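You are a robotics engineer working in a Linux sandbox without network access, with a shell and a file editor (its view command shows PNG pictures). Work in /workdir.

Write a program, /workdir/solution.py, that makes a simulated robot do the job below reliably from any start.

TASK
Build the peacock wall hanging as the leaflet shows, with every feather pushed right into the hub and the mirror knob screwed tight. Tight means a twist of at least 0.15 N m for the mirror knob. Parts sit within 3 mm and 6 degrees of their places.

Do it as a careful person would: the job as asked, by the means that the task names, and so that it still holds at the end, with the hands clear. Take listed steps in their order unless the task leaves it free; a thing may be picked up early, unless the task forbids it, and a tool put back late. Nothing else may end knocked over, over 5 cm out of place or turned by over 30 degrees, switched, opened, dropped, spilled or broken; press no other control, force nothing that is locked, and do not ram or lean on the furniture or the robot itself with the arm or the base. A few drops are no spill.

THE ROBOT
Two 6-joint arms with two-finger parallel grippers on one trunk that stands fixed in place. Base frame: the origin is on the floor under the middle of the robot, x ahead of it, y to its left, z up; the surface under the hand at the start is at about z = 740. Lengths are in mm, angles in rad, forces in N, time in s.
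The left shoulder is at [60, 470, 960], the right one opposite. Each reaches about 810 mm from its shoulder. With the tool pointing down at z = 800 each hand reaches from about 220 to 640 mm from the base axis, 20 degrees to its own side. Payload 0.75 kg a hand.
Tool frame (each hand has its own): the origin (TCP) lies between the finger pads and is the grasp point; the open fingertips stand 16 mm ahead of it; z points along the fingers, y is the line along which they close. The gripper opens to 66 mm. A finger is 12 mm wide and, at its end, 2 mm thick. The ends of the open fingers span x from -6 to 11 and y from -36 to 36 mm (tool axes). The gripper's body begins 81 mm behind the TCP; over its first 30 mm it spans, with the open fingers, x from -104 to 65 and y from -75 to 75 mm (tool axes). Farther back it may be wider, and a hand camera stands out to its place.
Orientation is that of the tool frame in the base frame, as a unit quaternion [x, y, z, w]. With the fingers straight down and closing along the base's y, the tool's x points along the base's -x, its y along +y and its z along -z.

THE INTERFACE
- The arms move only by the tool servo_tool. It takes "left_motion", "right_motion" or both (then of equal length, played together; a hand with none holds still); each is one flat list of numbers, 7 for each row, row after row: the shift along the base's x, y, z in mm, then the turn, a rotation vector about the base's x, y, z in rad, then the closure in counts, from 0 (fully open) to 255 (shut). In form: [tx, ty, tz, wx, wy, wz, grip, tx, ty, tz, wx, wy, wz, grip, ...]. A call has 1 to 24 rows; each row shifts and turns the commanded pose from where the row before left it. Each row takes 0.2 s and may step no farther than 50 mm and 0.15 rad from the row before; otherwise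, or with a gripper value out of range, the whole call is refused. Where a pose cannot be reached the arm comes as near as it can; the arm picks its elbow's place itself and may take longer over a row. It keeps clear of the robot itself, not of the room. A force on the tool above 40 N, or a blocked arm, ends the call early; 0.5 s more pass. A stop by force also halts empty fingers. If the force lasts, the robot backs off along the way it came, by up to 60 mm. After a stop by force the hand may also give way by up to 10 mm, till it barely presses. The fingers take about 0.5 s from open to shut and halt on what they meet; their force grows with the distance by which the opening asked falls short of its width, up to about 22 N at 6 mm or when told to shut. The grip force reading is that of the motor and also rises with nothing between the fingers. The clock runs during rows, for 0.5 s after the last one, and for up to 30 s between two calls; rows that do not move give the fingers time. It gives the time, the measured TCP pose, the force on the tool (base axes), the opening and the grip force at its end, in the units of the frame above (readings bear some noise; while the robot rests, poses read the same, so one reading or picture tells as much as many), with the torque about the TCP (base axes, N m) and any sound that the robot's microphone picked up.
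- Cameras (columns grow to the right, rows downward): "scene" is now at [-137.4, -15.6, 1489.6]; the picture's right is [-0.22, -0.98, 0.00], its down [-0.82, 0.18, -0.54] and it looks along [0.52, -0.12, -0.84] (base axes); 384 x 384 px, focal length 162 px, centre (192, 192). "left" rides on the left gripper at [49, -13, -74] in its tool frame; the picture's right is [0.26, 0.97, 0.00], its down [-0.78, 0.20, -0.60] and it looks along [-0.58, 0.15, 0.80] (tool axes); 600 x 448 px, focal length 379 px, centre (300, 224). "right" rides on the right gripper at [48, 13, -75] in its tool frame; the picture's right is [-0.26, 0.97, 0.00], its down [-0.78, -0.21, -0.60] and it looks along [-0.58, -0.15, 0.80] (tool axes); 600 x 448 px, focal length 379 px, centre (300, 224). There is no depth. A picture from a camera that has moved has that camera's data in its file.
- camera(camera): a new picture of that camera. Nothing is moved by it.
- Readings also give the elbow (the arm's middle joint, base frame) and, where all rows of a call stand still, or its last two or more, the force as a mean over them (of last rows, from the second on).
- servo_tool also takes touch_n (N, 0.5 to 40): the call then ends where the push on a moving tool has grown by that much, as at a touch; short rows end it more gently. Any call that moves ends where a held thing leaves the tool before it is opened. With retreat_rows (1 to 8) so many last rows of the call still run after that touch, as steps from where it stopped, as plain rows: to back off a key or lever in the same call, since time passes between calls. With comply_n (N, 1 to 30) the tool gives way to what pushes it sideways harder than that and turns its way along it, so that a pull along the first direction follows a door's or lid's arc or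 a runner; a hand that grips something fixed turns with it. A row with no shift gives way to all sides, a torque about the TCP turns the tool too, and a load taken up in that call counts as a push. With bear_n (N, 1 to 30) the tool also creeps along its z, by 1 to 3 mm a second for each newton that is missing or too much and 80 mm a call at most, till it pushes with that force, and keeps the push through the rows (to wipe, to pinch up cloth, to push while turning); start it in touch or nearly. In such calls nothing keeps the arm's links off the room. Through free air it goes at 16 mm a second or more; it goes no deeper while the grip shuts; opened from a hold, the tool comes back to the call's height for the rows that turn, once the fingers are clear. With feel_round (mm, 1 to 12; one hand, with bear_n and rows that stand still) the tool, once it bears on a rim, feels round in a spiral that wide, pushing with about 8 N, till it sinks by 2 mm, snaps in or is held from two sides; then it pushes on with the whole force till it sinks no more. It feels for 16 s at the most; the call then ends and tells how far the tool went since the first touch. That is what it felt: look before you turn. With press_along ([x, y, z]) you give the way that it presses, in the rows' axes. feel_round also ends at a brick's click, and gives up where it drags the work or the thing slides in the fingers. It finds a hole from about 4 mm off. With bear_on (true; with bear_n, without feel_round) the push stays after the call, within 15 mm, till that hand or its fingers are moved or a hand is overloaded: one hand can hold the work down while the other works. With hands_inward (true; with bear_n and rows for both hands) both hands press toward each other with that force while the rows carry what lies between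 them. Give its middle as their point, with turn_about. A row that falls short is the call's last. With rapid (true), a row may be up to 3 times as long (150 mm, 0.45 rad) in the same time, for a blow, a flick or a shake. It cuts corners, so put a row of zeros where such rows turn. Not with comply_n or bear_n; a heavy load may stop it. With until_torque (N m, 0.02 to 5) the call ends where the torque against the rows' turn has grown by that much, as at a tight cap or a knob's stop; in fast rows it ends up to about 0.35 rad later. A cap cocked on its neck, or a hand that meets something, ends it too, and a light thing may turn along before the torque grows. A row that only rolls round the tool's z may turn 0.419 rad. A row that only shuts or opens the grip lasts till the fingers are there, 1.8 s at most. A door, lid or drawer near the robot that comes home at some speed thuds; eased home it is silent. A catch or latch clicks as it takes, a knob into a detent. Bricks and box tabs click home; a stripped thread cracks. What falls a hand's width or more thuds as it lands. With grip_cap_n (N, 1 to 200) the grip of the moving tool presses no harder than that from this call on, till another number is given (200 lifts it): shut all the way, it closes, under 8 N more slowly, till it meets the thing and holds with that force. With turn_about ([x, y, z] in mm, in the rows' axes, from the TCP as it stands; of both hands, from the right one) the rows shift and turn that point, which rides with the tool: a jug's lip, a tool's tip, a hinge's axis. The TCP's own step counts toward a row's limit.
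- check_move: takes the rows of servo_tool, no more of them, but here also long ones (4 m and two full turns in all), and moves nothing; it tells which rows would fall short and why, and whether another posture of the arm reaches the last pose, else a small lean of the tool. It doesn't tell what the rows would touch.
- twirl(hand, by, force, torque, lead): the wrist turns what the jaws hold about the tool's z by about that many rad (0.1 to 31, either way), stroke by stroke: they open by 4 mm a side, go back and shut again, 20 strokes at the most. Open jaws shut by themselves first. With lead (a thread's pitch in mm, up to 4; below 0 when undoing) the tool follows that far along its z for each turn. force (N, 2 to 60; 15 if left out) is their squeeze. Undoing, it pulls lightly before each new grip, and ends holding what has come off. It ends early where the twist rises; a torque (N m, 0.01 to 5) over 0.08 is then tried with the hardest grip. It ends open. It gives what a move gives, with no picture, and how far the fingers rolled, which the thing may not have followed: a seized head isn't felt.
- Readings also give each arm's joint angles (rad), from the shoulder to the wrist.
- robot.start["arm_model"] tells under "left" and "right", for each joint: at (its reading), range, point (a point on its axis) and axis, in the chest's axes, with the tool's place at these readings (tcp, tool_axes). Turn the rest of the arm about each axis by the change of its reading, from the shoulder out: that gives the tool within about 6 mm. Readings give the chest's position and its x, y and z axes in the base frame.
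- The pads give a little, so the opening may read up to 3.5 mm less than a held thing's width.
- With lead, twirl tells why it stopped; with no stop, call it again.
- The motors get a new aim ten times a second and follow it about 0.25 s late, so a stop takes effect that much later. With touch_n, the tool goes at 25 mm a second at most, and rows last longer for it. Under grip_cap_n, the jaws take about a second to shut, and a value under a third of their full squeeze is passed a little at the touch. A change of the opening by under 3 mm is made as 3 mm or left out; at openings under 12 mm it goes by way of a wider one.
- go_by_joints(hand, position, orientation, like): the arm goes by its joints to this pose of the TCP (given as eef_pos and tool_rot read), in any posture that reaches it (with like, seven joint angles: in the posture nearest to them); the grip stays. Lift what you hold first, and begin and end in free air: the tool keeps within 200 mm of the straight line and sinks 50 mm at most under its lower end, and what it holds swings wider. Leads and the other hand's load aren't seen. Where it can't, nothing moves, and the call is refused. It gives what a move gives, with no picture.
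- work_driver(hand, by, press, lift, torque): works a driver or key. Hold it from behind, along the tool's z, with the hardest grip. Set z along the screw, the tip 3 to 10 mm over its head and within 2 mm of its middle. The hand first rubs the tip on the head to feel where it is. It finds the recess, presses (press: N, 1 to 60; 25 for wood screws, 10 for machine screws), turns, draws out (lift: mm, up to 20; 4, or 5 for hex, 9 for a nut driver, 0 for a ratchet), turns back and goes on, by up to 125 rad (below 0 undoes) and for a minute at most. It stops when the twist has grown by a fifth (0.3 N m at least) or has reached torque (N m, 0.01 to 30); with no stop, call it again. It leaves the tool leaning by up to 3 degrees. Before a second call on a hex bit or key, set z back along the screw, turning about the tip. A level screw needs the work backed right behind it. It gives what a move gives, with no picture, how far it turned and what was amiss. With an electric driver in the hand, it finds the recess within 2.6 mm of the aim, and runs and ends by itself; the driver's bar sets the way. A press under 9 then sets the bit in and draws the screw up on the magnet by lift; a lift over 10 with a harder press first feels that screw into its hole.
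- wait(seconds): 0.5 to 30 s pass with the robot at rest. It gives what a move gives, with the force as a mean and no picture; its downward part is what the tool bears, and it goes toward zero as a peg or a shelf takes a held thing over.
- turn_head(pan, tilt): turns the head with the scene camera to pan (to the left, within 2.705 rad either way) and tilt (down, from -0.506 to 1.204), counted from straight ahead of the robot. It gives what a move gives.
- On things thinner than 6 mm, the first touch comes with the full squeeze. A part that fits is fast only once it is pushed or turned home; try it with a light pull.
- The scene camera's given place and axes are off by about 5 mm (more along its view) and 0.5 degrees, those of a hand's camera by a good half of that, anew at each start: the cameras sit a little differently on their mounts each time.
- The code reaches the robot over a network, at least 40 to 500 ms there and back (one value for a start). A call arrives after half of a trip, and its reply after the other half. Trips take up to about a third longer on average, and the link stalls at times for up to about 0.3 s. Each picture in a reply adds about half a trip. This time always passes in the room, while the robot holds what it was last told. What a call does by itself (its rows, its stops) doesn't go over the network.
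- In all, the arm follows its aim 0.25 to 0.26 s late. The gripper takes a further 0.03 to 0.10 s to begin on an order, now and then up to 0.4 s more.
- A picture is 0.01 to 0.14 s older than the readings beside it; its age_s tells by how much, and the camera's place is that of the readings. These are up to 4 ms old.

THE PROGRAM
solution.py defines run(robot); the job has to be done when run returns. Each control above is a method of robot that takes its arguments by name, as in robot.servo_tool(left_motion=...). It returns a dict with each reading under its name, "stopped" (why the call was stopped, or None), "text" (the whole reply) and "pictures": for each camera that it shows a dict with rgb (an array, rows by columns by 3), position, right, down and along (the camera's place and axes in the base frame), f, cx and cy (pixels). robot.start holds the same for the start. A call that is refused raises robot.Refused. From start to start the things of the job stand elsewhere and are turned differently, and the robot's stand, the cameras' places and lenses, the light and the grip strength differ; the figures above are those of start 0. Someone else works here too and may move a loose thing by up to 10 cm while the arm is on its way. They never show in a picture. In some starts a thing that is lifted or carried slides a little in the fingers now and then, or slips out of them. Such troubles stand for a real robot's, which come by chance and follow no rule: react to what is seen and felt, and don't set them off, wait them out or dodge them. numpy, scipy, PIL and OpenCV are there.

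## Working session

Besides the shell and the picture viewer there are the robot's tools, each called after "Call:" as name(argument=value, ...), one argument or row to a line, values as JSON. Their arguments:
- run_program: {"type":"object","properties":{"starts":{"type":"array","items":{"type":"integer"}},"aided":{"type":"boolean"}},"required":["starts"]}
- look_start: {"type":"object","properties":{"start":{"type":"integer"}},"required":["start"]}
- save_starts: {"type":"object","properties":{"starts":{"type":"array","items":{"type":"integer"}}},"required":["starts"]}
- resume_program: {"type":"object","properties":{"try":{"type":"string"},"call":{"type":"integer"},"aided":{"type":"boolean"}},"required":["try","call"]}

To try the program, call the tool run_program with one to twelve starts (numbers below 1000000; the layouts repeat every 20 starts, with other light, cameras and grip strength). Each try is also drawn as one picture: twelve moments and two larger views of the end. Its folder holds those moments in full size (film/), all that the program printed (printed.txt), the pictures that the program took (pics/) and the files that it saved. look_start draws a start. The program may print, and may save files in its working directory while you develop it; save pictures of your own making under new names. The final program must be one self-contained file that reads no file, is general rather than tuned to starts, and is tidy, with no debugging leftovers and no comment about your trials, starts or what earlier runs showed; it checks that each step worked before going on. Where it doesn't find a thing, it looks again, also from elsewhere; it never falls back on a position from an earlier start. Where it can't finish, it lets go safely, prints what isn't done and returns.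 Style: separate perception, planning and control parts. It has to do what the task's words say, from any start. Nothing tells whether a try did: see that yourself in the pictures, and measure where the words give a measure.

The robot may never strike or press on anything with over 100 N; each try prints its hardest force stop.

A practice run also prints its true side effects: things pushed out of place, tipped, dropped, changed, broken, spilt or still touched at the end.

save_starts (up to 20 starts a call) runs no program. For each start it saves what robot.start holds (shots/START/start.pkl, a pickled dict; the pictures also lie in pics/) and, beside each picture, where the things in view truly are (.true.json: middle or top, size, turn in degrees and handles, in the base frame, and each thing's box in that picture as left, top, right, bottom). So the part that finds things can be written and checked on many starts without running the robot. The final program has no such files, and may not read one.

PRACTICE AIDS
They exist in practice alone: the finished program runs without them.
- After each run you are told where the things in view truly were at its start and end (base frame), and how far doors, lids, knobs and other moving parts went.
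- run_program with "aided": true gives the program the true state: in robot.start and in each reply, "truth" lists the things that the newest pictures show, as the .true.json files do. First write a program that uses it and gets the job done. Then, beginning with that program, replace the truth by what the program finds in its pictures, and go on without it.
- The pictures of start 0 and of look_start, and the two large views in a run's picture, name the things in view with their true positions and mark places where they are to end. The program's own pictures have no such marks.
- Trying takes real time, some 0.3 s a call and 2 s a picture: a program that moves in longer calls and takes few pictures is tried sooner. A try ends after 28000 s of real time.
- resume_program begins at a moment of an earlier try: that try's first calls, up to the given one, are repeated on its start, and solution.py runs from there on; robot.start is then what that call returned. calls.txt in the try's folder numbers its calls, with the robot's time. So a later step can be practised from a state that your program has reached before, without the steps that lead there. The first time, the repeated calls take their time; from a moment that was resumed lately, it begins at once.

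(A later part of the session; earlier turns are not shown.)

```bash
cd /workdir && cat src/40_planning.py
```

```text
# ======================================================================================
# Planning
# ======================================================================================

TRAVEL_Z = 828.0
CARRY_ROOM = 14.0
LOOK_HEIGHT = 85.0
RELAY_COST = 4.0
DRAG_COST = 2.0
DRAG_LEG = 60.0
MAX_OVERHANG = 80.0
LEAST_FOOTING = 55.0
NUDGE = 30.0
STROKE = 2.7
ROUTES = ((0, np.inf), (TRAVEL_Z, 500), (870, np.inf), (870, 460), (900, 380))


class Grasp:
    """A way to hold a thing: frame is the tool's pose in the thing's frame.

    A final grasp leaves the hand camera a good view of the part's way into its seat.
    """
    way, aligns = UP, False

    def __init__(self, spot, width, yaw, cost=0.0, final=True, turn=0, pitch=0, roll=0, height=2.3):
        self.width, self.final = width, final and abs(pitch) <= 20 and not roll
        self.cost = cost + abs(turn) / 20 + (pitch / 15) ** 2 + abs(roll) / 6
        height += 3 * np.cos(pitch * DEG) + 4.85 * abs(np.sin(pitch * DEG)) + (width / 2 + 4) * abs(np.sin(roll * DEG))
        hand = pose(rotation=rot_y(pitch * DEG) @ rot_x(np.pi + roll * DEG)) @ pose(3 * UP - FINGERTIP)
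        self.frame = self.release = flat(*spot, height, (yaw + turn) * DEG) @ hand
        self.squared = flat(*spot, height, yaw * DEG) @ hand


def lined_up(frame, point, across):
    """The tool's pose on a part that has swung about a point until the fingers lie flat on its sides."""
    line = frame[:3, 1] * np.sign(frame[:3, 1] @ across)
    return turning_about(point, swing(line, across)) @ frame


class StemGrasp(Grasp):
    """A way to hold a feather by its stem, which lines up with the fingers as they shut."""
    aligns = True

    def __init__(self, x, yaw, turn, pitch, roll):
        super().__init__((x, 0), STEM_WIDTH, yaw, 1.5, False, turn, pitch, roll)
        point, (_, y, z) = np.array([x, 0, PART_THICKNESS / 2]), self.frame[:3, 1]
        self.squared = lined_up(self.frame, point, np.eye(3)[1])
        self.release = turning_about(point, rot_x(np.arcsin(z * np.sign(y)))) @ self.squared


class Pinch:
    """A way to hold a tumbled part, coming from way, and to let go of it so that it ends face up.

    The part lines up with the fingers as they shut. release is the tool's pose in the frame of the part at rest.
    """
    final, aligns = False, True
    UPS = np.array([rot_y(pitch * DEG) @ rot_x(roll * DEG) @ -UP
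                    for pitch, roll in product(range(-84, 85, 4), range(-54, 55, 6))])

    def __init__(self, part, tool, site, width, way):
        self.width, self.frame, self.way = width, inverse(part.place) @ tool, way @ part.place[:3, :3]
        self.squared = lined_up(self.frame, *site)
        self.release, self.cost = self.best_release(part.shape)
        self.cost += norm((self.frame - self.squared)[:3, 1]) * 4

    def best_release(self, shape):
        """Weighs how far the part is past its balance against how far it has to drop for the hand to keep clear."""
        ups = np.r_[[UP], self.UPS @ self.squared[:3, :3].T]
        hand = hand_points(round(self.width) + 10)
        lowest = (ups @ apply(self.squared, hand).T - np.where(hand[:, 2] < -60, 12, 2)).min(1)
        heights = ups @ shape.corners.T
        pivots, drops = shape.corners[heights.argmin(1)], np.maximum(heights.min(1) - lowest, 0)
        tilts = np.arccos(np.clip(ups[:, 2], -1, 1))
        spans = ((shape.centre - pivots) * ups)[:, :2].sum(1) / np.maximum(np.sin(tilts), 0.01)
        beyond = np.pi / 2 - tilts - np.arctan2(shape.centre[2], np.maximum(spans, 10))
        leans = np.arccos(np.clip(-ups @ self.squared[:3, 2], -1, 1))
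        costs = np.maximum(25 * DEG - beyond, 0) / (8 * DEG) + tilts + drops / 8 + leans ** 2
        best = costs.argmin()
        tilted = turning_about(pivots[best] * (1, 1, 0), swing(ups[best], UP))
        height = drops[best] + 1 - apply(tilted, shape.corners)[:, 2].min()
        return raised(tilted, height) @ self.squared, costs[best]


PITCHES = (0, -10, 10, -20, 20, -30, 30)
STEEP_PITCHES = (*PITCHES, -42, 42)
STEM_ROLLS = (0, -12, 12, -24, 24)


def feather_grasps(head, head_width, stem):
    grasps = [Grasp((head, 0), head_width, yaw, final=not yaw, turn=turn, pitch=pitch, roll=roll)
              for yaw, turn, pitch, roll in product((0, 180), (0, -10, 10), PITCHES, (0, -6, 6))]
    return grasps + [StemGrasp(*way) for way in product(stem, (0, 180), [0], STEEP_PITCHES, STEM_ROLLS)]


def slab_grasps(spots):
    """Each spot is a point, the direction across which it is gripped, the width there and a cost."""
    return [Grasp(spot, width, across + flip, cost, pitch=pitch, roll=roll)
            for (spot, across, width, cost), flip, pitch, roll in product(spots, (90, -90), PITCHES, (0, -5, 5))]


def wing_grasps(side):
    return slab_grasps([((26 * side, -15), 37 * side, 40, 0), ((27.5 * side, -15), 55 * side, 42, 0.3),
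                        ((28 * side, -14), 72 * side, 44, 0.6)])


GRASPS = {name: sorted(grasps, key=lambda grasp: grasp.cost) for name, grasps in {
    "short feather": feather_grasps(52, 24, [20]),
    "long feather": feather_grasps(90.5, 30.4, [52, 25]),
    "right wing": wing_grasps(1),
    "left wing": wing_grasps(-1),
    "body": slab_grasps([((0, -13), 0, 40, 0), ((1.2, 25), 0, 16, 1.0)]),
    "knob": [Grasp(heading(yaw * DEG)[:2] * 0.3, 27, yaw, pitch=pitch, height=4)
             for yaw, pitch in product(range(0, 360, 30), PITCHES)],
    "board": [Grasp(pin, width, yaw, cost, pitch=pitch, height=height)
              for (pin, width, height, cost), yaw, pitch in product(
                  [(DOWEL, 6, 18, 0), (STUD, 6, 27, 0.5), (STUD, 6, 36.5, 2), (STUD, 27, 39, 0)],
                  range(0, 360, 10), PITCHES)]}.items()}


@cache
def far_grasps(shape):
    """Grasps of a feather's stem with the hand leaning far over."""
    stem = {"short feather": (10, 22), "long feather": (10, 25, 40, 55)}.get(shape.name, ())
    ways = product(stem, (0, 180), (0, -15, 15, -30, 30), STEEP_PITCHES, STEM_ROLLS)
    return [grasp for grasp in (StemGrasp(*way) for way in ways) if grasp.frame[2, 2] > -0.9
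            and all(apply(frame, hand_points(0))[:, 2].min() > 1 for frame in (grasp.frame, grasp.squared))]


@cache
def pinch_sites(shape):
    """Where a part can be pinched: the point, the direction across it, and its width there."""
    sites = [(shape.centre + heading(yaw) * 0.3, heading(yaw), 2 * KNOB_RADIUS)
             for yaw in np.arange(0, np.pi, 10 * DEG) if shape.round]
    for grasp in GRASPS[shape.name]:
        if grasp.frame[2, 2] < -0.9999 and np.allclose(grasp.frame, grasp.squared) and not shape.round:
            site = np.r_[apply(grasp.frame, FINGERTIP)[:2], shape.centre[2]], grasp.frame[:3, 1], grasp.width
            if all(norm(site[0] - other[0]) > 0.5 for other in sites):
                sites.append(site)
    return sites + [(point, UP, shape.middle[2]) for point, _, _ in sites[:1 if shape.round else None]]


def pushes(shape, yaw):
    """Shut fingers behind a part that is to slide in a direction: on its ground, or on a tray's rim."""
    line = pinch_sites(shape)[0][0] - np.outer(np.arange(0, 120, 0.5), heading(yaw * DEG))
    gaps = shape.solids[0][0].distance(line)
    levels = ((0, 7.5), (TRAY_HEIGHT - TRAY_FLOOR, 4.8))
    for (height, gap), flip, pitch in product(levels, (90, -90), STEEP_PITCHES):
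        yield Grasp(line[np.argmax(gaps > gap), :2], 0, yaw + flip, height / 7, pitch=pitch, height=height)


def board_holds():
    """Shut fingers on bare spots of the board, leaning clear of a hand that turns the knob."""
    holds, leans = [], ((-30, 0), (-40, 0), (0, 35), (0, -35), (0, 45), (0, -45))
    for spot, yaw, (pitch, roll) in product(BARE_SPOTS, range(0, 360, 15), leans):
        hold = Grasp(spot, 0, yaw, pitch=pitch, roll=roll, height=-abs(roll) / 20)
        points = apply(hold.frame, hand_points(0))
        apart = (np.linalg.norm(points[:, :2] - STUD, axis=1) - np.where(points[:, 2] > 126, 142, 80)).min()
        hold.cost = (abs(pitch) + abs(roll) - min(apart, 50)) / 30
        if apart > 12:
            holds.append(hold)
    return sorted(holds, key=lambda hold: hold.cost)


HOLDS = board_holds()


class Move:
    """Taking a thing with an arm, to set it into a seat or to bring it to a place; shut fingers nudge it there."""

    def __init__(self, cost, arm, thing, grasp, opening, seat=None, place=None):
        self.cost, self.arm, self.thing, self.grasp, self.opening = cost, arm, thing, grasp, opening
        self.seat, self.place, self.nudges = seat, place, not grasp.width

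    @property
    def tool(self):
        return self.thing.place @ self.grasp.frame


def cheapest(options):
    return min(options, key=lambda option: option.cost, default=None)


def without_repeats(path):
    """The stops of a path that differ from the ones before them."""
    return [b for a, b in zip(path, path[1:]) if np.abs(b - a).max() > 0.002]


def clearance(points, solids, above=1.5):
    """The least level distance of points from the solids that they do not pass over."""
    least = Prism.BORDER
    for prism, frame in solids:
        low = points[points[:, 2] < frame[2, 3] + prism.top + above]
        if len(low):
            least = min(least, prism.distance(apply(inverse(frame), low)).min())
    return least


def headroom(points, solids, beside=20.0):
    """How high points are over the table, and over the solids within a level distance of them."""
    least = points[:, 2].min() - TABLE_Z
    for prism, frame in solids:
        near = points[prism.distance(apply(inverse(frame), points)) < beside]
        least = min(least, near[:, 2].min(initial=np.inf) - frame[2, 3] - prism.top)
    return least


def way_out(board_shape, place, room):
    """How far a feather on the board has to be drawn back for its stem to have room from the hub and the body."""
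    cover = [(prism, at) for prism, at in board_shape.solids if at[2, 3] + prism.top > PART_THICKNESS + 2]
    return next((by for by in range(70) if clearance(apply(place, np.array([[by, 0, 0]])), cover) >= room), 0)


@cache
def stand_off(board_shape, seat):
    """The distance from home at which a part is lined up with its seat."""
    return way_out(board_shape, seat.place, 11.5) if seat.slides else seat.gates[0] + 12


class Planner:
    """Chooses grasps, the board's place, spots to put parts down, viewpoints and routes."""

    def __init__(self, bench, arms):
        self.bench, self.arms = bench, arms
        self.failures, self.misses = Counter(), []

    def effort(self, arm, tool, margin=0.06):
        """0 for a pose that an arm takes with ease, more near its limits, and infinite where it cannot go."""
        joints = arm.linkage.solve(tool)
        if joints is None:
            return np.inf
        joints = joints - arm.offsets
        slack = arm.linkage.slack(joints)
        if (slack <= margin / 2 or joints[2] < 0.33 + 2 * margin or joints[4] < 0.3
                or abs(joints[3]) > 1.5 or self.meets_leaflet(tool, 15 + 200 * margin)
                or tool[0, 3] < 2 * STAND_FRONT and self.meets_stand(arm.linkage.forward(joints), 10 + 100 * margin)
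                or abs(tool[1, 3]) > 400 and self.sticks_out(arm, tool, 5 + 200 * margin)):
            return np.inf
        return max(0.0, 0.7 - joints[2]) * 2 + max(0.0, 2.5 - slack / 0.04) ** 3

    @staticmethod
    def meets_stand(tool, room):
        x, _, z = apply(tool, hand_points(48)).T
        return np.any((x < STAND_FRONT + room) & (z < STAND_TOP + 8))

    @staticmethod
    def sticks_out(arm, tool, room):
        """Beyond the width of the robot's stand there may be a wall."""
        wrist = tool[1, 3] - tool[1, 2] * arm.linkage.hand
        return max(np.abs(apply(tool, hand_points(48))[:, 1]).max(), abs(wrist) + 50) > STAND_HALF_WIDTH - room

    def meets_leaflet(self, tool, room):
        if self.bench.leaflet is None:
            return False
        x, y, z = apply(inverse(self.bench.leaflet.place) @ tool, hand_points(48)).T
        return np.any((x > z * LEAFLET_LEAN - room) & (np.abs(y) < LEAFLET_HALF_WIDTH + room) & (z < LEAFLET_HEIGHT))

    def meets_rim(self, tool, opening, width, room):
        """Fingers that shut on a tray's rim would carry the tray off."""
        rims = [tray.solids(tray.place)[1] for tray in self.bench.trays]
        return clearance(apply(tool, closing_points(opening, round(width))), rims) < room

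    def drawn_in(self, arm, tool, radius=np.inf):
        """The pose, moved toward the shoulder until it is within reach and within a radius, or None."""
        bearing, distance = arm.linkage.polar(tool[:3, 3] - tool[:3, 2] * arm.linkage.hand)
        for by in np.arange(max(0.0, distance - radius), 400, 5):
            nearer = shifted(tool, -heading(bearing) * by)
            if self.effort(arm, nearer, 0.0) < np.inf:
                return nearer
        return None

    def misses_near(self, tool):
        """How often the fingers have been at about this spot in vain."""
        return sum(norm(apply(tool, FINGERTIP) - spot) < 8 for spot in self.misses)

    def nearest_arms(self, point):
        return sorted(self.arms, key=lambda arm: arm.linkage.polar(point)[1])

    def obstacles(self, place, without=()):
        """The solids that rise above the ground on which something lies at a place."""
        level = max(place[2, 3], self.bench.ground(place[:3, 3]) - 2)
        return [(prism, frame) for prism, frame in self.bench.solids(without) if frame[2, 3] + prism.top > level + 3]

    @staticmethod
    def best_opening(tool, width, solids, others):
        """The opening that leaves the fingers the most room, and that room. They must shut on none of the others."""
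        openings = [min(66, width + more) for more in (18, 12, 8, 5)]
        rooms = []
        for opening in openings:
            rooms.append(min(clearance(apply(tool, hand_points(opening)), solids),
                             clearance(apply(tool, closing_points(opening, width)), others)))
            if rooms[-1] > 5:
                break
        return openings[np.argmax(rooms)], max(rooms)

    def picks(self, thing, grasps, margin=0.06):
        """The ways in which a thing can be taken as it lies."""
        place, moves = thing.place, []
        solids, others = self.obstacles(place), self.obstacles(place, [thing])
        for grasp, arm in product(grasps, self.arms):
            tool = place @ grasp.frame
            cost = grasp.cost + self.effort(arm, tool, margin) + self.failures[thing, arm, grasp]
            if cost < np.inf and self.effort(arm, raised(tool, 40), margin / 2) < np.inf:
                opening, room = self.best_opening(tool, round(grasp.width), solids, others)
                if room > 0.8 and not self.meets_rim(tool, opening, grasp.width, 1.5 + 5 * self.misses_near(tool)):
                    moves.append(Move(cost + (max(0.0, 5 - room) / 2) ** 2, arm, thing, grasp, opening))
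        return moves

    def any_picks(self, part):
        """The ways to take a part; where there is no easy one, those that go to the arm's limits."""
< truncated lines 310-397 >
... roll, side in product(pinch_sites(part.shape), (0, 10, -10, 22, -22), (1, -1)):
            x, y, z = part.place[:3, :3] @ across * side
            slope = np.arcsin(np.clip(z, -1, 1)) + roll * DEG
            if abs(slope) > 40 * DEG or part.shape.round and roll:
                continue
            line = heading(np.arctan2(y, x)) * np.cos(slope) + UP * np.sin(slope)
            way = unit(UP - line * line[2])
            for pitch in (0, 15, -15, 30, -30, 40, -40, 46, -46):
                axes = rot(line * pitch * DEG) @ np.c_[np.cross(way, line), line, -way]
                for depth in (3.5, 1.5, -0.5):
                    tool = pose(apply(part.place, point) - way * depth, axes) @ pose(-FINGERTIP)
                    opening, room = self.room_to_pinch(tool, round(width), solids, skin)
                    if room > -1.5 and not self.meets_rim(tool, opening, width, 4):
                        pinch = Pinch(part, tool, (point, across), width, way)
                        pinch.cost += (pitch / 40) ** 2 + (3.5 - depth) / 4 + (max(0.0, 6 - room) / 2.5) ** 2
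                        pinch.cost += norm(point - part.shape.centre) / 60 + (width < 10)
                        yield pinch, opening
                        break

    @staticmethod
    def room_to_pinch(tool, width, solids, skin):
        """The opening that leaves the fingers the most room beside a tumbled part and other things, and that room."""
        x, y, z = apply(inverse(tool), skin).T
        between = (z < FINGERTIP[2] + 1) & (np.abs(x - FINGERTIP[0]) < 7 + 0.3 * (FINGERTIP[2] - z))
        half, rooms = np.abs(y[between]).max(initial=width / 2), {}
        for opening in (min(66, width + more) for more in (18, 12, 7)):
            points = apply(tool, hand_points(opening))
            if (points[:, 2] - np.where(hand_points(opening)[:, 2] < -60, 5, 1.5)).min() > TABLE_Z and z.min() > -65:
                rooms[opening] = min(opening / 2 - half, clearance(points, solids),
                                     clearance(apply(tool, closing_points(opening, width)), solids, 0) + 1)
        return max(rooms.items(), key=lambda item: item[1], default=(0, -np.inf))

    def righting_move(self, part):
        """The best way to bring a tumbled part face up to a free place, or None."""
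        bench, picks = self.bench, []
        for (pinch, opening), arm in product(self.pinches(part), self.arms):
            tool = part.place @ pinch.frame
            cost = pinch.cost + self.effort(arm, tool) + self.effort(arm, raised(tool, 40), 0.03)
            cost += self.misses_near(tool)
            if cost < np.inf:
                picks.append(Move(cost, arm, part, pinch, opening))
        places = (place for place in self.free_places(part, part.middle, 70)
                  if not bench.board.covers(apply(place, part.shape.middle)))
        places = list(islice(places, 600))
        log("  righting", len(picks), len(places), sorted(round(pick.cost, 1) for pick in picks)[:3])  # DBG
        for move in sorted(picks, key=lambda pick: pick.cost)[:40]:
            for place in places:
                tool = place @ move.grasp.release
                if (self.room_to_let_go(move.arm, part, move.grasp, place) and self.effort(move.arm, tool) < 0.3
                        and clearance(apply(tool, hand_points(66)), self.obstacles(place, [part]), 6) > 18):
                    move.place = place
                    return move
        return None

    def nudge_move(self, part):
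        """The best way to slide a part that cannot be taken into the open and toward an arm, or None."""
        bench, solids, moves = self.bench, self.obstacles(part.place, [part]), []
        rim = apply(part.place, part.shape.rim)
        for yaw in range(0, 360, 15):
            shift = part.place[:3, :3] @ heading(yaw * DEG) * NUDGE
            rooms = [clearance(rim + shift * share, solids) for share in (0, 0.25, 0.5, 0.75, 1)]
            if (min(rooms) < min(rooms[0] - 1, 3) or shift[0] < 0 and rim[:, 0].min() + shift[0] < bench.front + 10
                    or bench.ground(part.middle + shift) != bench.ground(part.middle)):
                continue
            for push, arm in product(pushes(part.shape, yaw), self.arms):
                tools = [shifted(part.place @ push.frame, by) for by in (0, shift, 40 * UP)]
                cost = push.cost + self.misses_near(tools[0]) + sum(self.effort(arm, tool) for tool in tools)
                cost += abs(arm.linkage.polar(part.middle + shift)[1] - 400) / 30 - rooms[-1] / 3
                if cost < np.inf and all(clearance(apply(tool, hand_points(0)), solids, -1) > 2 for tool in tools):
                    moves.append(Move(cost, arm, part, push, 0, place=shifted(part.place, shift)))
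        return cheapest(moves)

    def next_move(self, parts, seats):
        """Pairs parts with seats and returns the first move; a part that lies on the board goes first."""
        bench = self.bench
        for part in parts:
            if (seat := bench.seat_of(part)) in seats:
                return self.refit_move(part, seat)
        table = [self.direct_moves(part, seats) for part in parts]
        costs = np.array([[min(move.cost if move else np.inf, 2 * RELAY_COST) + 100 * (part.shape is not seat.shape)
                           for move, seat in zip(moves, seats)] for moves, part in zip(table, parts)])
        pairs = sorted(zip(*linear_sum_assignment(costs)),
                       key=lambda pair: (not bench.board.covers(parts[pair[0]].middle), costs[pair]))
        for row, column in pairs:
            moves = [table[row][column]]
            if costs[row, column] > RELAY_COST + 1:
                moves.append(self.relay_move(parts[row], [seats[column]]))
            if any(moves):
                return cheapest(filter(None, moves))
        blocked = (part for part in parts if not self.any_picks(part))
        return next(filter(None, map(self.nudge_move, blocked)), None)

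    def board_cost(self, board, seats):
        """How hard it is to fill the seats with the board at a place."""
        total = 6 * RELAY_COST * (KNOB_SEAT in seats and self.knob_plan(board) is None)
        for seat in seats:
            supply = [part.middle for part in self.bench.parts(seat.shape)] or [board[:3, 3]]
            supplier, best = self.nearest_arms(np.mean(supply, 0))[0], 6 * RELAY_COST
            for grasp, arm in product(GRASPS[seat.shape.name], self.arms):
                cost = grasp.cost + RELAY_COST * (arm is not supplier)
                if cost < best:
                    best = min(best, cost + self.mounting_cost(arm, grasp, seat, board))
            total += best
        return total

    def overhang(self):
        """How much too far the board juts out over the table's edge, by its rim or by its centre of mass."""
        board = self.bench.board
        rim, centre = apply(board.place, board.shape.rim), apply(board.place, BOARD_CENTRE)
        return self.bench.front - min(rim[:, 0].min() + MAX_OVERHANG, centre[0] - LEAST_FOOTING)

    def would_help(self, shift, parts, seats):
        """Whether there would be a move for one of the parts with the board shifted."""
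        bench = copy(self.bench)
        moved = {thing: Thing(Belief(), thing.shape).put(shifted(thing.place, shift), (1, 1, 1, 0.01))
                 for thing in bench.board_and_riders()}
        bench.board, bench.loose = moved[bench.board], [moved.get(part, part) for part in bench.loose]
        return Planner(bench, self.arms).next_move([moved.get(part, part) for part in parts], seats) is not None

    def board_move(self, seats, parts=()):
        """The next leg on which to draw the board toward a better place, or None if it may stay.

        With parts, only a place will do at which there is a move for one of them.
        """
        bench, board = self.bench, self.bench.board
        others = [*bench.trays, *bench.fixtures, *(part for part in bench.loose if not board.covers(part.middle))]
        solids = [solid for thing in others for solid in thing.solids(thing.place)]
        rim = apply(raised(board.place, -BOARD_THICKNESS), board.shape.rim)
        room, overhang = clearance(rim, solids), self.overhang()

        def is_free(shift):
            return (shift[0] >= min(overhang, 0) and clearance(rim + shift, solids) > 12
                    and all(clearance(rim + shift * share, solids) > min(room - 1, 8) for share in (0.25, 0.5, 0.75)))

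        def cost_of(shift):
            return (self.board_cost(shifted(board.place, shift), seats) + norm(shift) / 200
                    + max(0.0, overhang - shift[0] + 40) / 10 + max(0.0, overhang - shift[0]) / 4)

        limit, tried = np.inf if parts else cost_of(np.zeros(3)) - DRAG_COST, []
        shifts = [np.array(shift) for shift in product(np.arange(-280, 121, 20), np.arange(-240, 241, 20), [0.0])]
        costs = [(cost_of(shift), shift) for shift in shifts if limit > 0 and norm(shift) > 15 and is_free(shift)]
        log("  board cost", limit + DRAG_COST, sorted(((round(c, 1), s[:2].tolist()) for c, s in costs))[:2])  # DBG
        for cost, shift in sorted(costs, key=lambda option: option[0]):
            if cost < limit and all(norm(shift - other) > 25 for other in tried):
                tried.append(shift)
                move = self.drag_move(shift / np.ceil(norm(shift) / DRAG_LEG))
                if move and (not parts or self.would_help(shift, parts, seats)):
                    return move
        return None

    def drag_move(self, shift):
        """A pin or the knob is drawn along the line on which the fingers close, or it would slide out of them."""
        board = self.bench.board
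        grasps = [grasp for grasp in GRASPS["board"] if (grasp.width > KNOB_RADIUS) == (KNOB_SEAT in self.bench.filled)
                  and abs(board.place[:3, :3] @ grasp.frame[:3, 1] @ shift) > 0.99 * norm(shift)]
        moves = self.picks(board, grasps)
        for move in moves:
            move.cost += self.effort(move.arm, shifted(move.tool, shift))
            move.place = shifted(board.place, shift)
        return cheapest(move for move in moves if move.cost < np.inf)

    @staticmethod
    def over_knob(arm, board, height, roll=STROKE):
        """An arm's pose for turning the knob at a height over its seat."""
        grip = apply(board @ KNOB_SEAT.before(height), GRASPS["knob"][0].frame[2, 3] * UP)
        return downward(grip, arm.linkage.polar(grip)[0] + roll)

    def knob_plan(self, board):
        """The arm that turns the knob and the pose in which the other one holds the board down, or None."""
        for turner, holder in (self.arms, self.arms[::-1]):
            tools = [self.over_knob(turner, board, height, roll)
                     for height, roll in product((0, 20), np.linspace(-STROKE, STROKE, 7))]
            if all(self.effort(turner, tool) < np.inf for tool in tools):
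                for tool in (board @ hold.frame for hold in HOLDS):
                    wrist = tool[:3, 3] - tool[:3, 2] * holder.linkage.hand
                    if ((wrist[1] - tools[0][1, 3]) * np.sign(holder.linkage.shoulder[1]) > 120
                            and tool[0, 3] > self.bench.front - 5 and self.effort(holder, tool) < 0.5
                            and self.effort(holder, raised(tool, 70), 0.03) < np.inf):
                        return turner, tool
        return None

    @staticmethod
    def parking(arm):
        return downward(arm.linkage.shoulder + (220, 0, 0), 0)

    def viewpoint(self, arm, point, height, turn=0.0, slantwise=False):
        """A pose from which the hand camera sees a point on the table, or None."""
        bearing, solids = arm.linkage.polar(point)[0], self.bench.solids()
        options = list(product((0.45, 0.8, 1.2), (0, 0.4, -0.4, 0.9, -0.9, 1.5, -1.5, 2.2, -2.2)))
        for ahead, more in sorted(options, key=lambda option: slantwise * (abs(option[1]) - 1.5 * option[0])):
            yaw = bearing + turn + more
            tool = downward(np.r_[point[:2], TABLE_Z + height] - heading(yaw) * ahead * height, yaw)
            if (self.effort(arm, tool) < 0.3 and arm.linkage.polar(tool[:3, 3])[1] > 220
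                    and clearance(apply(tool, hand_points(66)), solids, 20) > 22):
                return tool
        return None

    @staticmethod
    def sampled(arm, path):
        """The tool's poses in short steps along a path of joint angles."""
        legs = [np.linspace(a, b, 3 + int(np.abs((b - a) * (25, 25, 25, 8, 8, 6)).max()))[1:]
                for a, b in zip([arm.joints, *path], path)]
        return [arm.linkage.forward(joints + arm.offsets) for leg in legs for joints in leg]

    def route(self, arm, goal, points, ladder=ROUTES):
        """Joint angles that lead to a pose, by way of a lifted or drawn-in arm if the tool's points need that."""
        solids, best = self.bench.solids(), (-np.inf, None)
        for height, radius in ladder:
            start, end = (raised(end, max(0.0, height - end[2, 3])) for end in (arm.tool, goal))
            stops = [self.drawn_in(arm, *stop) for stop in ([start], [start, radius], [end, radius], [end])]
            if any(stop is None for stop in stops):
                continue
            path = [arm.joints, *map(arm.joints_for, (*stops, goal))]
            for joints, end in zip(path[1:], (path[0], path[0], path[-1], path[-1])):
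                if abs(joints[5] - end[5]) > np.pi:
                    joints[5] = end[5]
            path = without_repeats(path)
            swept = [apply(tool, points) for tool in self.sampled(arm, path)]
            room = clearance(np.vstack(swept), solids, 6) if swept else np.inf
            if room > best[0]:
                best = room, path
            if room > 15:
                break
        log("    route", height, radius, "%.0f" % best[0])  # DBG
        return best[1]

    def carrying_route(self, arm, goal, points):
        """A route that ends over a pose and stays as low as is safe, so that what slips does not fall far."""
        path = self.route(arm, goal, points, ROUTES[1:])
        if not path:
            return path
        solids, tools = self.bench.solids(), self.sampled(arm, path)
        swept = np.array([apply(tool, points) for tool in tools])
        heights = np.array([tool[2, 3] for tool in tools])
        needed = heights + CARRY_ROOM - [headroom(cloud, solids) for cloud in swept]
        way = np.cumsum(np.linalg.norm(np.diff(swept[..., :2], axis=0, prepend=swept[:1, :, :2]), axis=2).max(1))
        needed = (needed - 0.4 * np.abs(way[:, None] - way)).max(1)
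        tools = [self.drawn_in(arm, raised(tool, by)) for tool, by in zip(tools, np.minimum(needed - heights, 0))]
        log("    carry", [round(tool[2, 3]) for tool in tools if tool is not None])  # DBG
        return without_repeats([arm.joints, *(arm.joints_for(tool) for tool in tools if tool is not None)])
```

```bash
cd /workdir && sed -n 305,400p src/40_planning.py
```

```text
                    moves.append(Move(cost + (max(0.0, 5 - room) / 2) ** 2, arm, thing, grasp, opening))
        return moves

    def any_picks(self, part):
        """The ways to take a part; where there is no easy one, those that go to the arm's limits."""
        grasps = GRASPS[part.shape.name]
        return self.picks(part, grasps) or self.picks(part, grasps + far_grasps(part.shape), margin=0.0)

    def seat_effort(self, arm, frame, seat, board, margin=0.06):
        """How hard it is to bring a part home that is held with the tool at frame."""
        distance = stand_off(self.bench.board.shape, seat)
        places = [seat.place, seat.before(distance, 8), seat.before(distance, 45 * seat.slides)]
        return max(self.effort(arm, board @ place @ frame, margin) for place in places)

    def mounting_cost(self, arm, grasp, seat, board):
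        if not grasp.final:
            return np.inf
        cost = max(self.seat_effort(arm, frame, seat, board) for frame in (grasp.frame, grasp.squared))
        leaning_in = max(0.0, grasp.frame[0, 2]) * seat.slides
        return cost + 4 * leaning_in

    def fits_at_seat(self, grasp, seat):
        solids = self.bench.board.solids(np.eye(4))[1:]
        return clearance(apply(seat.place @ grasp.frame, hand_points(round(grasp.width) + 6)), solids) > 1.5

    def direct_moves(self, part, seats):
        """For each seat, the best way to take a part straight there, or None."""
        board = self.bench.board.place
        picks = self.picks(part, [grasp for grasp in GRASPS[part.shape.name] if grasp.final])
        best = []
        for seat in seats:
            moves = [Move(pick.cost + self.mounting_cost(pick.arm, pick.grasp, seat, board),
                          pick.arm, part, pick.grasp, pick.opening, seat) for pick in picks if seat.shape is part.shape]
            best.append(next((move for move in sorted(moves, key=lambda move: move.cost)
                              if move.cost < np.inf and self.fits_at_seat(move.grasp, seat)), None))
        return best

    def refit_move(self, part, seat):
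        """The best way to press home a part that is in its seat; as that guides it, any grasp will do."""
        moves = [move for move in self.picks(part, GRASPS[part.shape.name]) if self.fits_at_seat(move.grasp, seat)]
        for move in moves:
            move.seat, home = seat, self.bench.board.place @ seat.before(-1) @ move.grasp.frame
            move.cost += self.effort(move.arm, home) + 3 * (not move.grasp.final)
        return cheapest(move for move in moves if move.cost < np.inf)

    def free_places(self, part, near, margin=10.0):
        """Places on the table, in a tray or on the board with room for a part, the nearest ones first."""
        bench, shape, solids = self.bench, part.shape, self.bench.solids([part])
        spots = np.array(list(product(np.arange(bench.front + 30, 620, 30), np.arange(-540, 541, 30), [0])))
        for spot in sorted(spots, key=lambda spot: norm((spot - near)[:2])):
            level = bench.ground(spot)
            higher = [(prism, frame) for prism, frame in solids if frame[2, 3] + prism.top > level + 3]
            if clearance(spot[None] + UP * level, higher) > 20:
                for yaw in np.arange(0, 360, 360 if shape.round else 30) * DEG:
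                    place = flat(*spot[:2], level, yaw) @ pose(-shape.middle * (1, 1, 0))
                    rim = apply(place, shape.rim)
                    if (rim[:, 0].min() > bench.front + margin and clearance(rim, higher) > 12
                            and all(abs(bench.ground(point) - level) < 1 for point in rim[::3])):
                        yield place

    def room_to_let_go(self, arm, part, grasp, place):
        tool, points = place @ grasp.release, hand_points(round(grasp.width) + 12)
        return (self.effort(arm, tool) < np.inf and self.effort(arm, raised(tool, 40), 0.03) < np.inf
                and clearance(apply(tool, points), self.obstacles(place, [part])) > 6)

    def relay_move(self, part, seats):
        """The best way to put a part down where either arm can take it for one of the seats."""
        board, moves = self.bench.board.place, []
        finals = [(grasp.cost + self.mounting_cost(arm, grasp, seat, board), arm, grasp)
                  for arm, grasp, seat in product(self.arms, GRASPS[part.shape.name], seats)
                  if grasp.final and seat.shape is part.shape and self.fits_at_seat(grasp, seat)]
        finals = sorted((final for final in finals if final[0] < np.inf), key=lambda final: final[0])[:12]
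        picks = sorted(self.any_picks(part), key=lambda pick: pick.cost)[:120]
        if not finals or not picks:
            return None
        takers = {picks[0].arm, finals[0][1]}
        near = part.middle if len(takers) == 1 else np.array([self.bench.front, 0, 0])
        for place in self.free_places(part, near):
            then = next((cost + self.effort(arm, place @ grasp.frame) for cost, arm, grasp in finals
                         if self.room_to_let_go(arm, part, grasp, place)), None)
            first = then is not None and next(
                (pick for pick in picks if self.room_to_let_go(pick.arm, part, pick.grasp, place)), None)
            if first:
                cost = RELAY_COST + first.cost + then + self.effort(first.arm, place @ first.grasp.release)
                moves.append(Move(cost, first.arm, part, first.grasp, first.opening, place=place))
                if len(moves) > 40 or cost < RELAY_COST + picks[0].cost + finals[0][0] + 0.3:
                    break
        return cheapest(moves)

    def pinches(self, part):
        """The ways in which a tumbled part can be taken: the pinch, the opening and the fingers' room."""
        solids, skin = self.bench.solids([part]), apply(part.place, part.shape.skin[0])
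        for (point, across, width), roll, side in product(pinch_sites(part.shape), (0, 10, -10, 22, -22), (1, -1)):
            x, y, z = part.place[:3, :3] @ across * side
            slope = np.arcsin(np.clip(z, -1, 1)) + roll * DEG
            if abs(slope) > 40 * DEG or part.shape.round and roll:
```

```bash
cd /workdir && sed -n 1,420p src/50_control.py
```

```text
# ======================================================================================
# Control
# ======================================================================================

class Setback(Exception):
    """A step has not worked out; the job then looks again and plans anew."""


class Arm:
    """One arm. Its soft joints sag and stick, so every aim leads the wanted angles by that much."""
    STIFFNESS = np.array([80.0, 100.0, 120.0, 30.0, 30.0, 17.0]) * 1000

    def __init__(self, robot, side):
        self.robot, self.side, self.linkage = robot, side, Linkage(robot.start, side)
        self.offsets, self.asked, self.other = np.zeros(6), 66, None
        self.note(robot.start)
        self.way, self.trim = np.zeros(6), np.zeros(6)
        self.drift()

    def note(self, reply):
        self.reply = reply
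        self.opening = reply[self.side + "_gripper_width"]
        read = pose(reply[self.side + "_eef_pos"], Rotation.from_quat(reply[self.side + "_tool_rot"]).as_matrix())
        self.joints, solved = joints_of(reply[self.side + "_joint angles"]), self.linkage.solve(read)
        if solved is not None and np.abs(solved - self.joints).max() < 0.02:
            self.joints = (self.joints + solved) / 2

    def call(self, control, **arguments):
        try:
            self.note(control(**arguments))
        except self.robot.Refused as refusal:
            self.drift()
            raise Setback(f"a move was refused: {refusal}") from refusal

    def drift(self):
        """After a move of either arm has ended early, the robot aims at about where this one stands."""
        self.aim, self.command, self.adrift = self.joints, self.linkage.forward(self.joints), True

    @property
    def tool(self):
        """Where the tool truly is."""
        return self.linkage.forward(self.joints + self.offsets)

    @property
    def twist(self):
        """The torque in N m with which the tool is turned clockwise, as seen from above."""
        return self.reply[self.side + "_wrist_torque"][2]

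    def reaches(self, tool, margin=0.006):
        joints = self.linkage.solve(tool)
        return joints is not None and self.linkage.slack(joints - self.offsets) > margin

    def joints_for(self, tool):
        if not self.reaches(tool, 0.0):
            raise Setback("a pose is out of reach")
        return self.linkage.solve(tool) - self.offsets

    def lead(self, joints, way):
        """How far an aim has to lie beyond the joints for them to go on moving that way."""
        reach = norm((self.linkage.chain(joints)[1][3] - self.linkage.shoulder)[:2]) / 100
        sag = np.array([0, 2.8 - 4.9 * reach, -4.4 - 1.15 * reach, 0, 0, 0])
        play = np.array([4.0, 1.4 + 2.5 * reach, 7.5, 2.7, 2.0, 4.0])
        return (sag + way * play) / 1000

    def strain(self, joints, force):
        """How far an aim has to lie beyond the joints for the tool to bear with a force."""
        return 0 if force is None else self.linkage.jacobian(joints + self.offsets)[:3].T @ force / self.STIFFNESS

    def anchor(self):
        """Makes sure of where the robot is aiming, after something else than rows has moved it."""
        aim = self.joints + self.lead(self.joints, 0)
        tool = self.linkage.forward(aim)
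        self.call(self.robot.go_by_joints, hand=self.side, position=tool[:3, 3].tolist(),
                  orientation=Rotation.from_matrix(tool[:3, :3]).as_quat().tolist(), like=np.insert(aim, 2, 0).tolist())
        self.aim, self.command, self.way, self.adrift = aim, tool, np.zeros(6), False

    def rows_to(self, aim):
        """The rows from the present aim to a new one, in the steps that the robot resolves."""
        for count in range(1, 200):
            tools = [self.linkage.forward(joints) for joints in np.linspace(self.aim, aim, count + 1)]
            steps = [step_between(a, b) for a, b in zip(tools, tools[1:])]
            if all(norm(step[:3]) < 48 and norm(step[3:]) < 0.145 for step in steps) and (
                    np.abs(aim - self.aim).max() < 0.3 * count):
                break
        self.aim, rows = aim, []
        for tool in tools[1:]:
            step = step_between(self.command, tool)
            step = np.r_[step[:3].round(1), step[3:].round(4)]
            self.command = stepped(self.command, step)
            rows.append([*step, round(255 * (1 - self.asked / 66))])
        return rows

    def send(self, aims):
        rows = [row for aim in aims for row in self.rows_to(aim)]
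        for first in range(0, len(rows), 24):
            self.call(self.robot.servo_tool, **{self.side + "_motion": np.ravel(rows[first:first + 24]).tolist()})
            if self.reply["stopped"] or "out of reach" in self.reply["text"]:
                log("STOP", self.reply["text"].split("\n")[-1])  # DBG
                self.other.note(self.reply)
                self.other.drift()
                self.drift()
                raise Setback(self.reply["stopped"] or "the arm fell short")

    def follow(self, path, force=None, learn=False):
        """Runs through joint angles; with a force, the tool bears that way while it does."""
        aims, last = [], self.joints
        for joints in path:
            self.way = np.where(np.abs(joints - last) > 0.0004, np.sign(joints - last), self.way)
            aims.append(joints + self.lead(joints, self.way) + self.trim + self.strain(joints, force))
            last = joints
        self.send(aims + aims[-1:])
        if learn:
            self.trim += 0.25 * np.clip(path[-1] - self.joints, -0.006, 0.006)

    def glide(self, *tools, speed=10.0, **options):
        """Straight moves of the tool from pose to pose, by speed mm a row."""
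        path = []
        for start, end in zip((self.tool, *tools), tools):
            step = step_between(start, end)
            count = int(np.ceil(max(norm(step[:3]), 200 * norm(step[3:]), 0.1) / speed))
            path += [self.joints_for(stepped(start, step * (i + 1) / count)) for i in range(count)]
        if np.abs(np.diff([self.joints, *path], axis=0)).max() > 0.5:
            raise Setback("the wrist would have to swing round")
        self.follow(path, **options)

    def roll(self, by):
        """Turns the tool about its own axis, while all other joints keep still."""
        self.send([self.aim + np.r_[np.zeros(5), self.linkage.sense * by]] * 2)

    def rest(self, force=None):
        """Takes all strain off the joints but that of a force; a stop has done so already."""
        self.way = np.zeros(6)
        if not self.adrift:
            self.send([self.joints + self.lead(self.joints, 0) + self.trim + self.strain(self.joints, force)])

    def set_opening(self, opening):
        """The fingers go to this opening during the next move."""
        self.asked = np.clip(opening, 0, 66)

    def grip(self, opening):
        self.set_opening(opening)
        self.send([self.aim] * 4)


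class Hand:
    """What one arm does with things. load is the part that it holds, at the pose held in the tool frame."""
    TIP_DIP = 0.045
    SQUEEZE = 6.5
    HOLDING_FORCE = 3.5
    THREADING_FORCE = 1.5
    NUDGING_FORCE = 1.5
    DRAG_LAG = 7.0
    LEAST_TWIST = 0.15
    MOST_TWIST = 0.3
    TWIST_MARGIN = 0.12
    KNOB_OPENING = 43

    def __init__(self, arm, bench, planner):
        self.arm, self.bench, self.planner, self.vision = arm, bench, planner, bench.vision
        self.load = self.held = self.grasp = None
        self.engaged = self.parked = self.snug = False
        self.twists, self.peaks = [], []

    def within_reach(self, tool):
        nearer = self.planner.drawn_in(self.arm, tool)
        if nearer is None:
            raise Setback("a pose is out of reach")
        return nearer

    def rise(self, height=TRAVEL_Z):
        """Straight up, and inward where the arm is too short for that."""
        arm, tool = self.arm, self.arm.tool
        if tool[2, 3] < height - 5:
            stops = [self.planner.drawn_in(arm, raised(tool, by)) for by in np.linspace(0, height - tool[2, 3], 4)[1:]]
            if stops[0] is not None:
                arm.glide(*[stop for stop in stops if stop is not None], speed=12)
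        if arm.adrift:
            arm.anchor()

    def run_along(self, path):
        if path is None:
            raise Setback("there is no way to a pose")
        if path:
            before = [self.arm.joints, *path][-2]
            run_in = (path[-1] - before) * min(0.5, 0.06 / np.abs(path[-1] - before).max())
            self.parked = False
            self.arm.follow([*path[:-1], path[-1] - run_in, path[-1]])

    def travel(self, tool):
        self.rise()
        self.run_along(self.planner.route(self.arm, tool, hand_points(66)))

    def lift(self):
        """A feather whose stem is in the hub or under the body is drawn out first."""
        place = self.whereabouts()
        if "feather" in self.load.shape.name and place[2, 3] < 6 and place[:2, 0] @ place[:2, 3] > 0:
            if by := way_out(self.bench.board.shape, place, 5):
                self.arm.glide(self.tool_for(place @ flat(by, 0)), speed=3)
        self.rise(self.arm.tool[2, 3] + 26)
        if not self.load.tumbled:
            self.sight_load()

    def carry(self, tool):
        """Brings the part in the fingers over a pose of the tool."""
        points = np.r_[hand_points(round(self.grasp.width)), apply(self.held, self.load.shape.corners)]
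        goal = self.within_reach(raised(tool, max(20, TRAVEL_Z - tool[2, 3])))
        self.run_along(self.planner.carrying_route(self.arm, goal, points))

    def park(self):
        if not self.parked:
            self.travel(self.planner.parking(self.arm))
            self.parked = True

    def look_from(self, tool):
        self.arm.set_opening(66)
        self.travel(tool)
        return self.vision.shoot(self.arm)

    def hover(self, tool):
        """Goes to where the camera has a good look before the tool comes down to a pose."""
        self.travel(self.within_reach(raised(tool, max(LOOK_HEIGHT, TRAVEL_Z - tool[2, 3]))))

    def take(self, move):
        """Comes down from above a thing and shuts the fingers on it."""
        arm, thing, before = self.arm, move.thing, move.tool
        arm.glide(self.within_reach(shifted(raised(before, 40), before[:3, 0] * (8, 8, 0))), learn=True)
        if not thing.tumbled:
            thing.stirred(1.5, 0.02)
            if not self.vision.follow(self.vision.shoot(arm), thing) or norm((move.tool - before)[:3, 3]) > 7:
                raise Setback(f"the {thing.shape.name} is not where it was")
        arm.set_opening(move.opening)
        way = thing.place[:3, :3] @ move.grasp.way
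        arm.glide(shifted(move.tool, way * (16 + 10 * thing.tumbled)), speed=6, learn=True)
        arm.glide(move.tool, speed=3)
        log("  down", st(step_between(move.tool, arm.tool)), move.opening)  # DBG
        if arm.tool[2, 3] > move.tool[2, 3] + 3:
            thing.stirred()
            raise Setback(f"the fingers did not get round the {thing.shape.name}")
        self.grasp = move.grasp
        self.held = inverse(move.grasp.squared) if move.grasp.aligns else inverse(arm.tool) @ thing.place
        arm.grip(move.grasp.width - self.SQUEEZE)
        thing.stirred()
        log("  grip", arm.opening, move.grasp.width, st(step_between(move.tool, arm.tool)))  # DBG
        if not self.pinches() or arm.opening > move.grasp.width + 1.2 + 4 * thing.tumbled:
            raise Setback(f"the fingers missed the {thing.shape.name}")
        if thing is not self.bench.board:
            self.load = thing
            self.bench.forget(thing)

    def let_go(self, by=10):
        arm = self.arm
        arm.rest()
        arm.grip(arm.opening + by)
        part = self.unload()
        if part and part.tumbled:
            arm.glide(self.within_reach(arm.tool @ pose(-25 * UP)), speed=4)
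        self.rise(max(TRAVEL_Z, arm.tool[2, 3] + 40))

    def unload(self):
        """Notes where the part has left the fingers, and returns it."""
        part, self.load, self.engaged = self.load, None, False
        if part:
            self.bench.last_seen[part.shape] = apply(self.arm.tool @ self.held, part.shape.centre)
        return part

    def pinches(self):
        return self.arm.opening > self.arm.asked + 1.5

    def holds(self):
        return self.load is not None and self.pinches()

    def sight_load(self):
        """Takes a picture and measures how the part sits in the fingers."""
        if not self.holds():
            raise Setback(f"the {self.load.shape.name} has slipped out")
        picture, shape = self.vision.shoot(self.arm), self.load.shape
        self.bench.hide_behind_board(picture)
        fit = self.vision.in_hand(picture, shape, self.held)
        log("    in hand", fit.matched, fit.expected, st(step_between(self.held, self.vision.mounts[self.arm] @ fit.frame)), self.arm.opening)  # DBG
        if fit.convinces(0.35):
            self.held = self.vision.mounts[self.arm] @ fit.frame
        elif self.grasp.final:
            raise Setback(f"the {shape.name} does not show in the fingers")
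        picture.solids = self.load.solids(inverse(self.vision.mounts[self.arm]) @ self.held)
        return picture

    def sight(self, touched=False):
        """Measures the part and the board, and returns the part's pose in the board's frame."""
        board = self.bench.board
        board.stirred(*((3.0, 0.04) if touched else (0.7, 0.006)))
        before = board.place  # DBG
        picture = self.sight_load()
        seen = self.vision.follow(picture, board, roam=0 if self.engaged else 120)
        if not (seen or self.engaged) and self.bench.in_view(picture, board) > 60:
            self.rise(TRAVEL_Z + 60)
            if not self.vision.follow(self.sight_load(), board, roam=140):
                raise Setback("the board does not show")
        place = self.whereabouts()
        log("  sight", desc(inverse(self.aimed.place) @ place), "board moved", st(step_between(before, board.place)), *sounds(self.arm))  # DBG
        return place

    def whereabouts(self):
        """The pose of the part in the fingers, in the board's frame."""
        return inverse(self.bench.board.place) @ self.arm.tool @ self.held

    def tool_for(self, place):
        """The tool's pose that puts the part at a place in the board's frame; it leans if the wrist needs that."""
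        tool = self.bench.board.place @ place @ inverse(self.held)
        axis = np.cross(UP, heading(self.arm.linkage.polar(tool[:3, 3])[0]))
        leaning = (turning_about(apply(tool, FINGERTIP), rot(axis * lean * side)) @ tool
                   for lean, side in product((0, 0.02, 0.04, 0.07, 0.11, 0.16), (-1, 1)))
        return next(filter(self.arm.reaches, leaning), tool)

    def enter(self, seat, gate):
        """Brings the part past the slot's mouth or a pin's top."""
        arm, distance = self.arm, seat.gates[gate]
        if seat.slides:
            ready = seat.before(stand_off(self.bench.board.shape, seat), 8, self.TIP_DIP)
            way = [seat.before(distance + 5, -1, self.TIP_DIP), seat.before(distance - 9, -1, self.TIP_DIP)]
        else:
            ready, way = seat.before(distance + 5.5), [seat.before(distance - 5)]
        bias = np.zeros(3)
        for attempt in range(8 if seat.slides else 5):
            if attempt and seat.slides:
                arm.glide(self.tool_for(way[0]), speed=4)
            arm.glide(self.tool_for(ready), speed=5, learn=not attempt and not gate)
            self.engaged = gate > 0
            self.sight(touched=attempt > 0)
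            self.engaged = True
            arm.glide(*(self.tool_for(shifted(place, -bias)) for place in way), speed=2)
            place = self.sight(touched=True)
            aside = seat.aside(place, gate) * (gate == 0)
            if not seat.has_taken(place, gate) and (not seat.slides or seat.miss(place)[0] < distance - 0.7):
                self.feel_way_in(seat, gate, way[-1], aside)
                place = self.sight(touched=True)
            if seat.has_taken(place, gate):
                return
            bias = np.clip(bias + 0.6 * aside, -4, 4)
            log("RETRY enter", seat.shape.name)  # DBG
        self.engaged = gate > 0
        raise Setback(f"the {seat.shape.name} does not go in")

    def feel_way_in(self, seat, gate, place, aside):
        """Aims at a place past the gate in ever wider circles until the part is in; on one pin already, it swings."""
        for angles in np.arange(16 if seat.slides else 44).reshape(-1, 4) * np.pi / 4:
            places = []
            for angle, radius in zip(angles, (1 + angles / 9) / (1 + gate)):
                turn = turning_about(np.r_[STUD, 0], rot_z(gate * radius * np.sin(angle / 2) / 40))
                places.append(shifted(place @ turn, (heading(angle) - 0.6 * aside / max(norm(aside), 1)) * radius))
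            self.arm.glide(*map(self.tool_for, places), speed=6)
            log("    feel %.1f" % radius, desc(inverse(seat.place) @ self.whereabouts()))  # DBG
            if seat.has_taken(self.whereabouts(), gate):
                return

    def press_home(self, seat):
        arm = self.arm
        inward = -(self.bench.board.place @ seat.place)[:3, :3] @ seat.entry
        if seat.slides:
            arm.glide(self.tool_for(seat.before(4, 0, 0.01)), speed=2)
        for force in (2, 3, 4.5, 6) if seat.slides else (2, 5):
            arm.glide(self.tool_for(seat.before(-1)), speed=1.5, force=inward * force)
            if seat.miss(self.sight(touched=True))[0] < (0.7 if seat.slides else 2.5):
                return
            log("RETRY press", seat.shape.name)  # DBG

    def mount(self, seat):
        """Sets the part in the fingers into its seat and lets go of it."""
        self.aimed = seat  # DBG
        place = self.whereabouts()
        self.engaged = seat.has_taken(place)
        if self.engaged:
            place = self.sight(touched=True)
        else:
            self.lift()
            ready = seat.before(stand_off(self.bench.board.shape, seat))
            for _ in range(3):
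                self.carry(self.tool_for(ready))
                place = self.sight()
                if norm((place - ready)[:2, 3]) < 15:
                    break
            if self.planner.seat_effort(self.arm, inverse(self.held), seat, self.bench.board.place, 0.01) == np.inf:
                raise Setback("the seat is out of reach with this grasp")
        for gate in range(len(seat.gates)):
            if not seat.has_taken(place, gate):
                self.enter(seat, gate)
        if seat is not KNOB_SEAT:
            self.press_home(seat)
        self.let_go()

    def bear_on(self, tool, force):
        """Comes down on something with shut fingers."""
        arm = self.arm
        arm.set_opening(0)
        self.travel(self.within_reach(raised(tool, 70)))
        arm.glide(raised(tool, 10), learn=True)
        arm.glide(raised(tool, -2), speed=2, force=-UP * force)
        log("  holding", desc(tool), st(step_between(tool, arm.tool)), arm.reply[arm.side + "_ft_force"])  # DBG

    def nudge(self, move):
        """Pushes a part along its ground."""
        self.planner.misses.append(apply(move.tool, FINGERTIP))
        self.bear_on(move.tool, self.NUDGING_FORCE)
        move.thing.put(move.place, (10, 10, 1.5, 0.3))
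        self.arm.glide(raised(move.tool, -2), speed=3, force=-UP * self.NUDGING_FORCE)
        self.rise()

    def screw(self):
        """Turns the knob down, stroke by stroke, until its twist has clearly passed the least; tells whether it has.

        A free knob is gripped on the wrist's axis so as not to shake the board, a snug one in the pads' middle.
        """
        self.arm.set_opening(self.KNOB_OPENING)
        self.travel(self.planner.over_knob(self.arm, self.bench.board.place, 20))
        for _ in range(16):
            self.stroke(down=self.grip_knob(FINGERTIP[0] * self.snug) < 2.8)
            self.arm.rest()
            self.arm.grip(self.KNOB_OPENING)
            if sum(max(peak - self.LEAST_TWIST, 0) for peak in self.peaks) > self.TWIST_MARGIN:
                return True
            back = self.planner.over_knob(self.arm, self.bench.board.place, 20)
```

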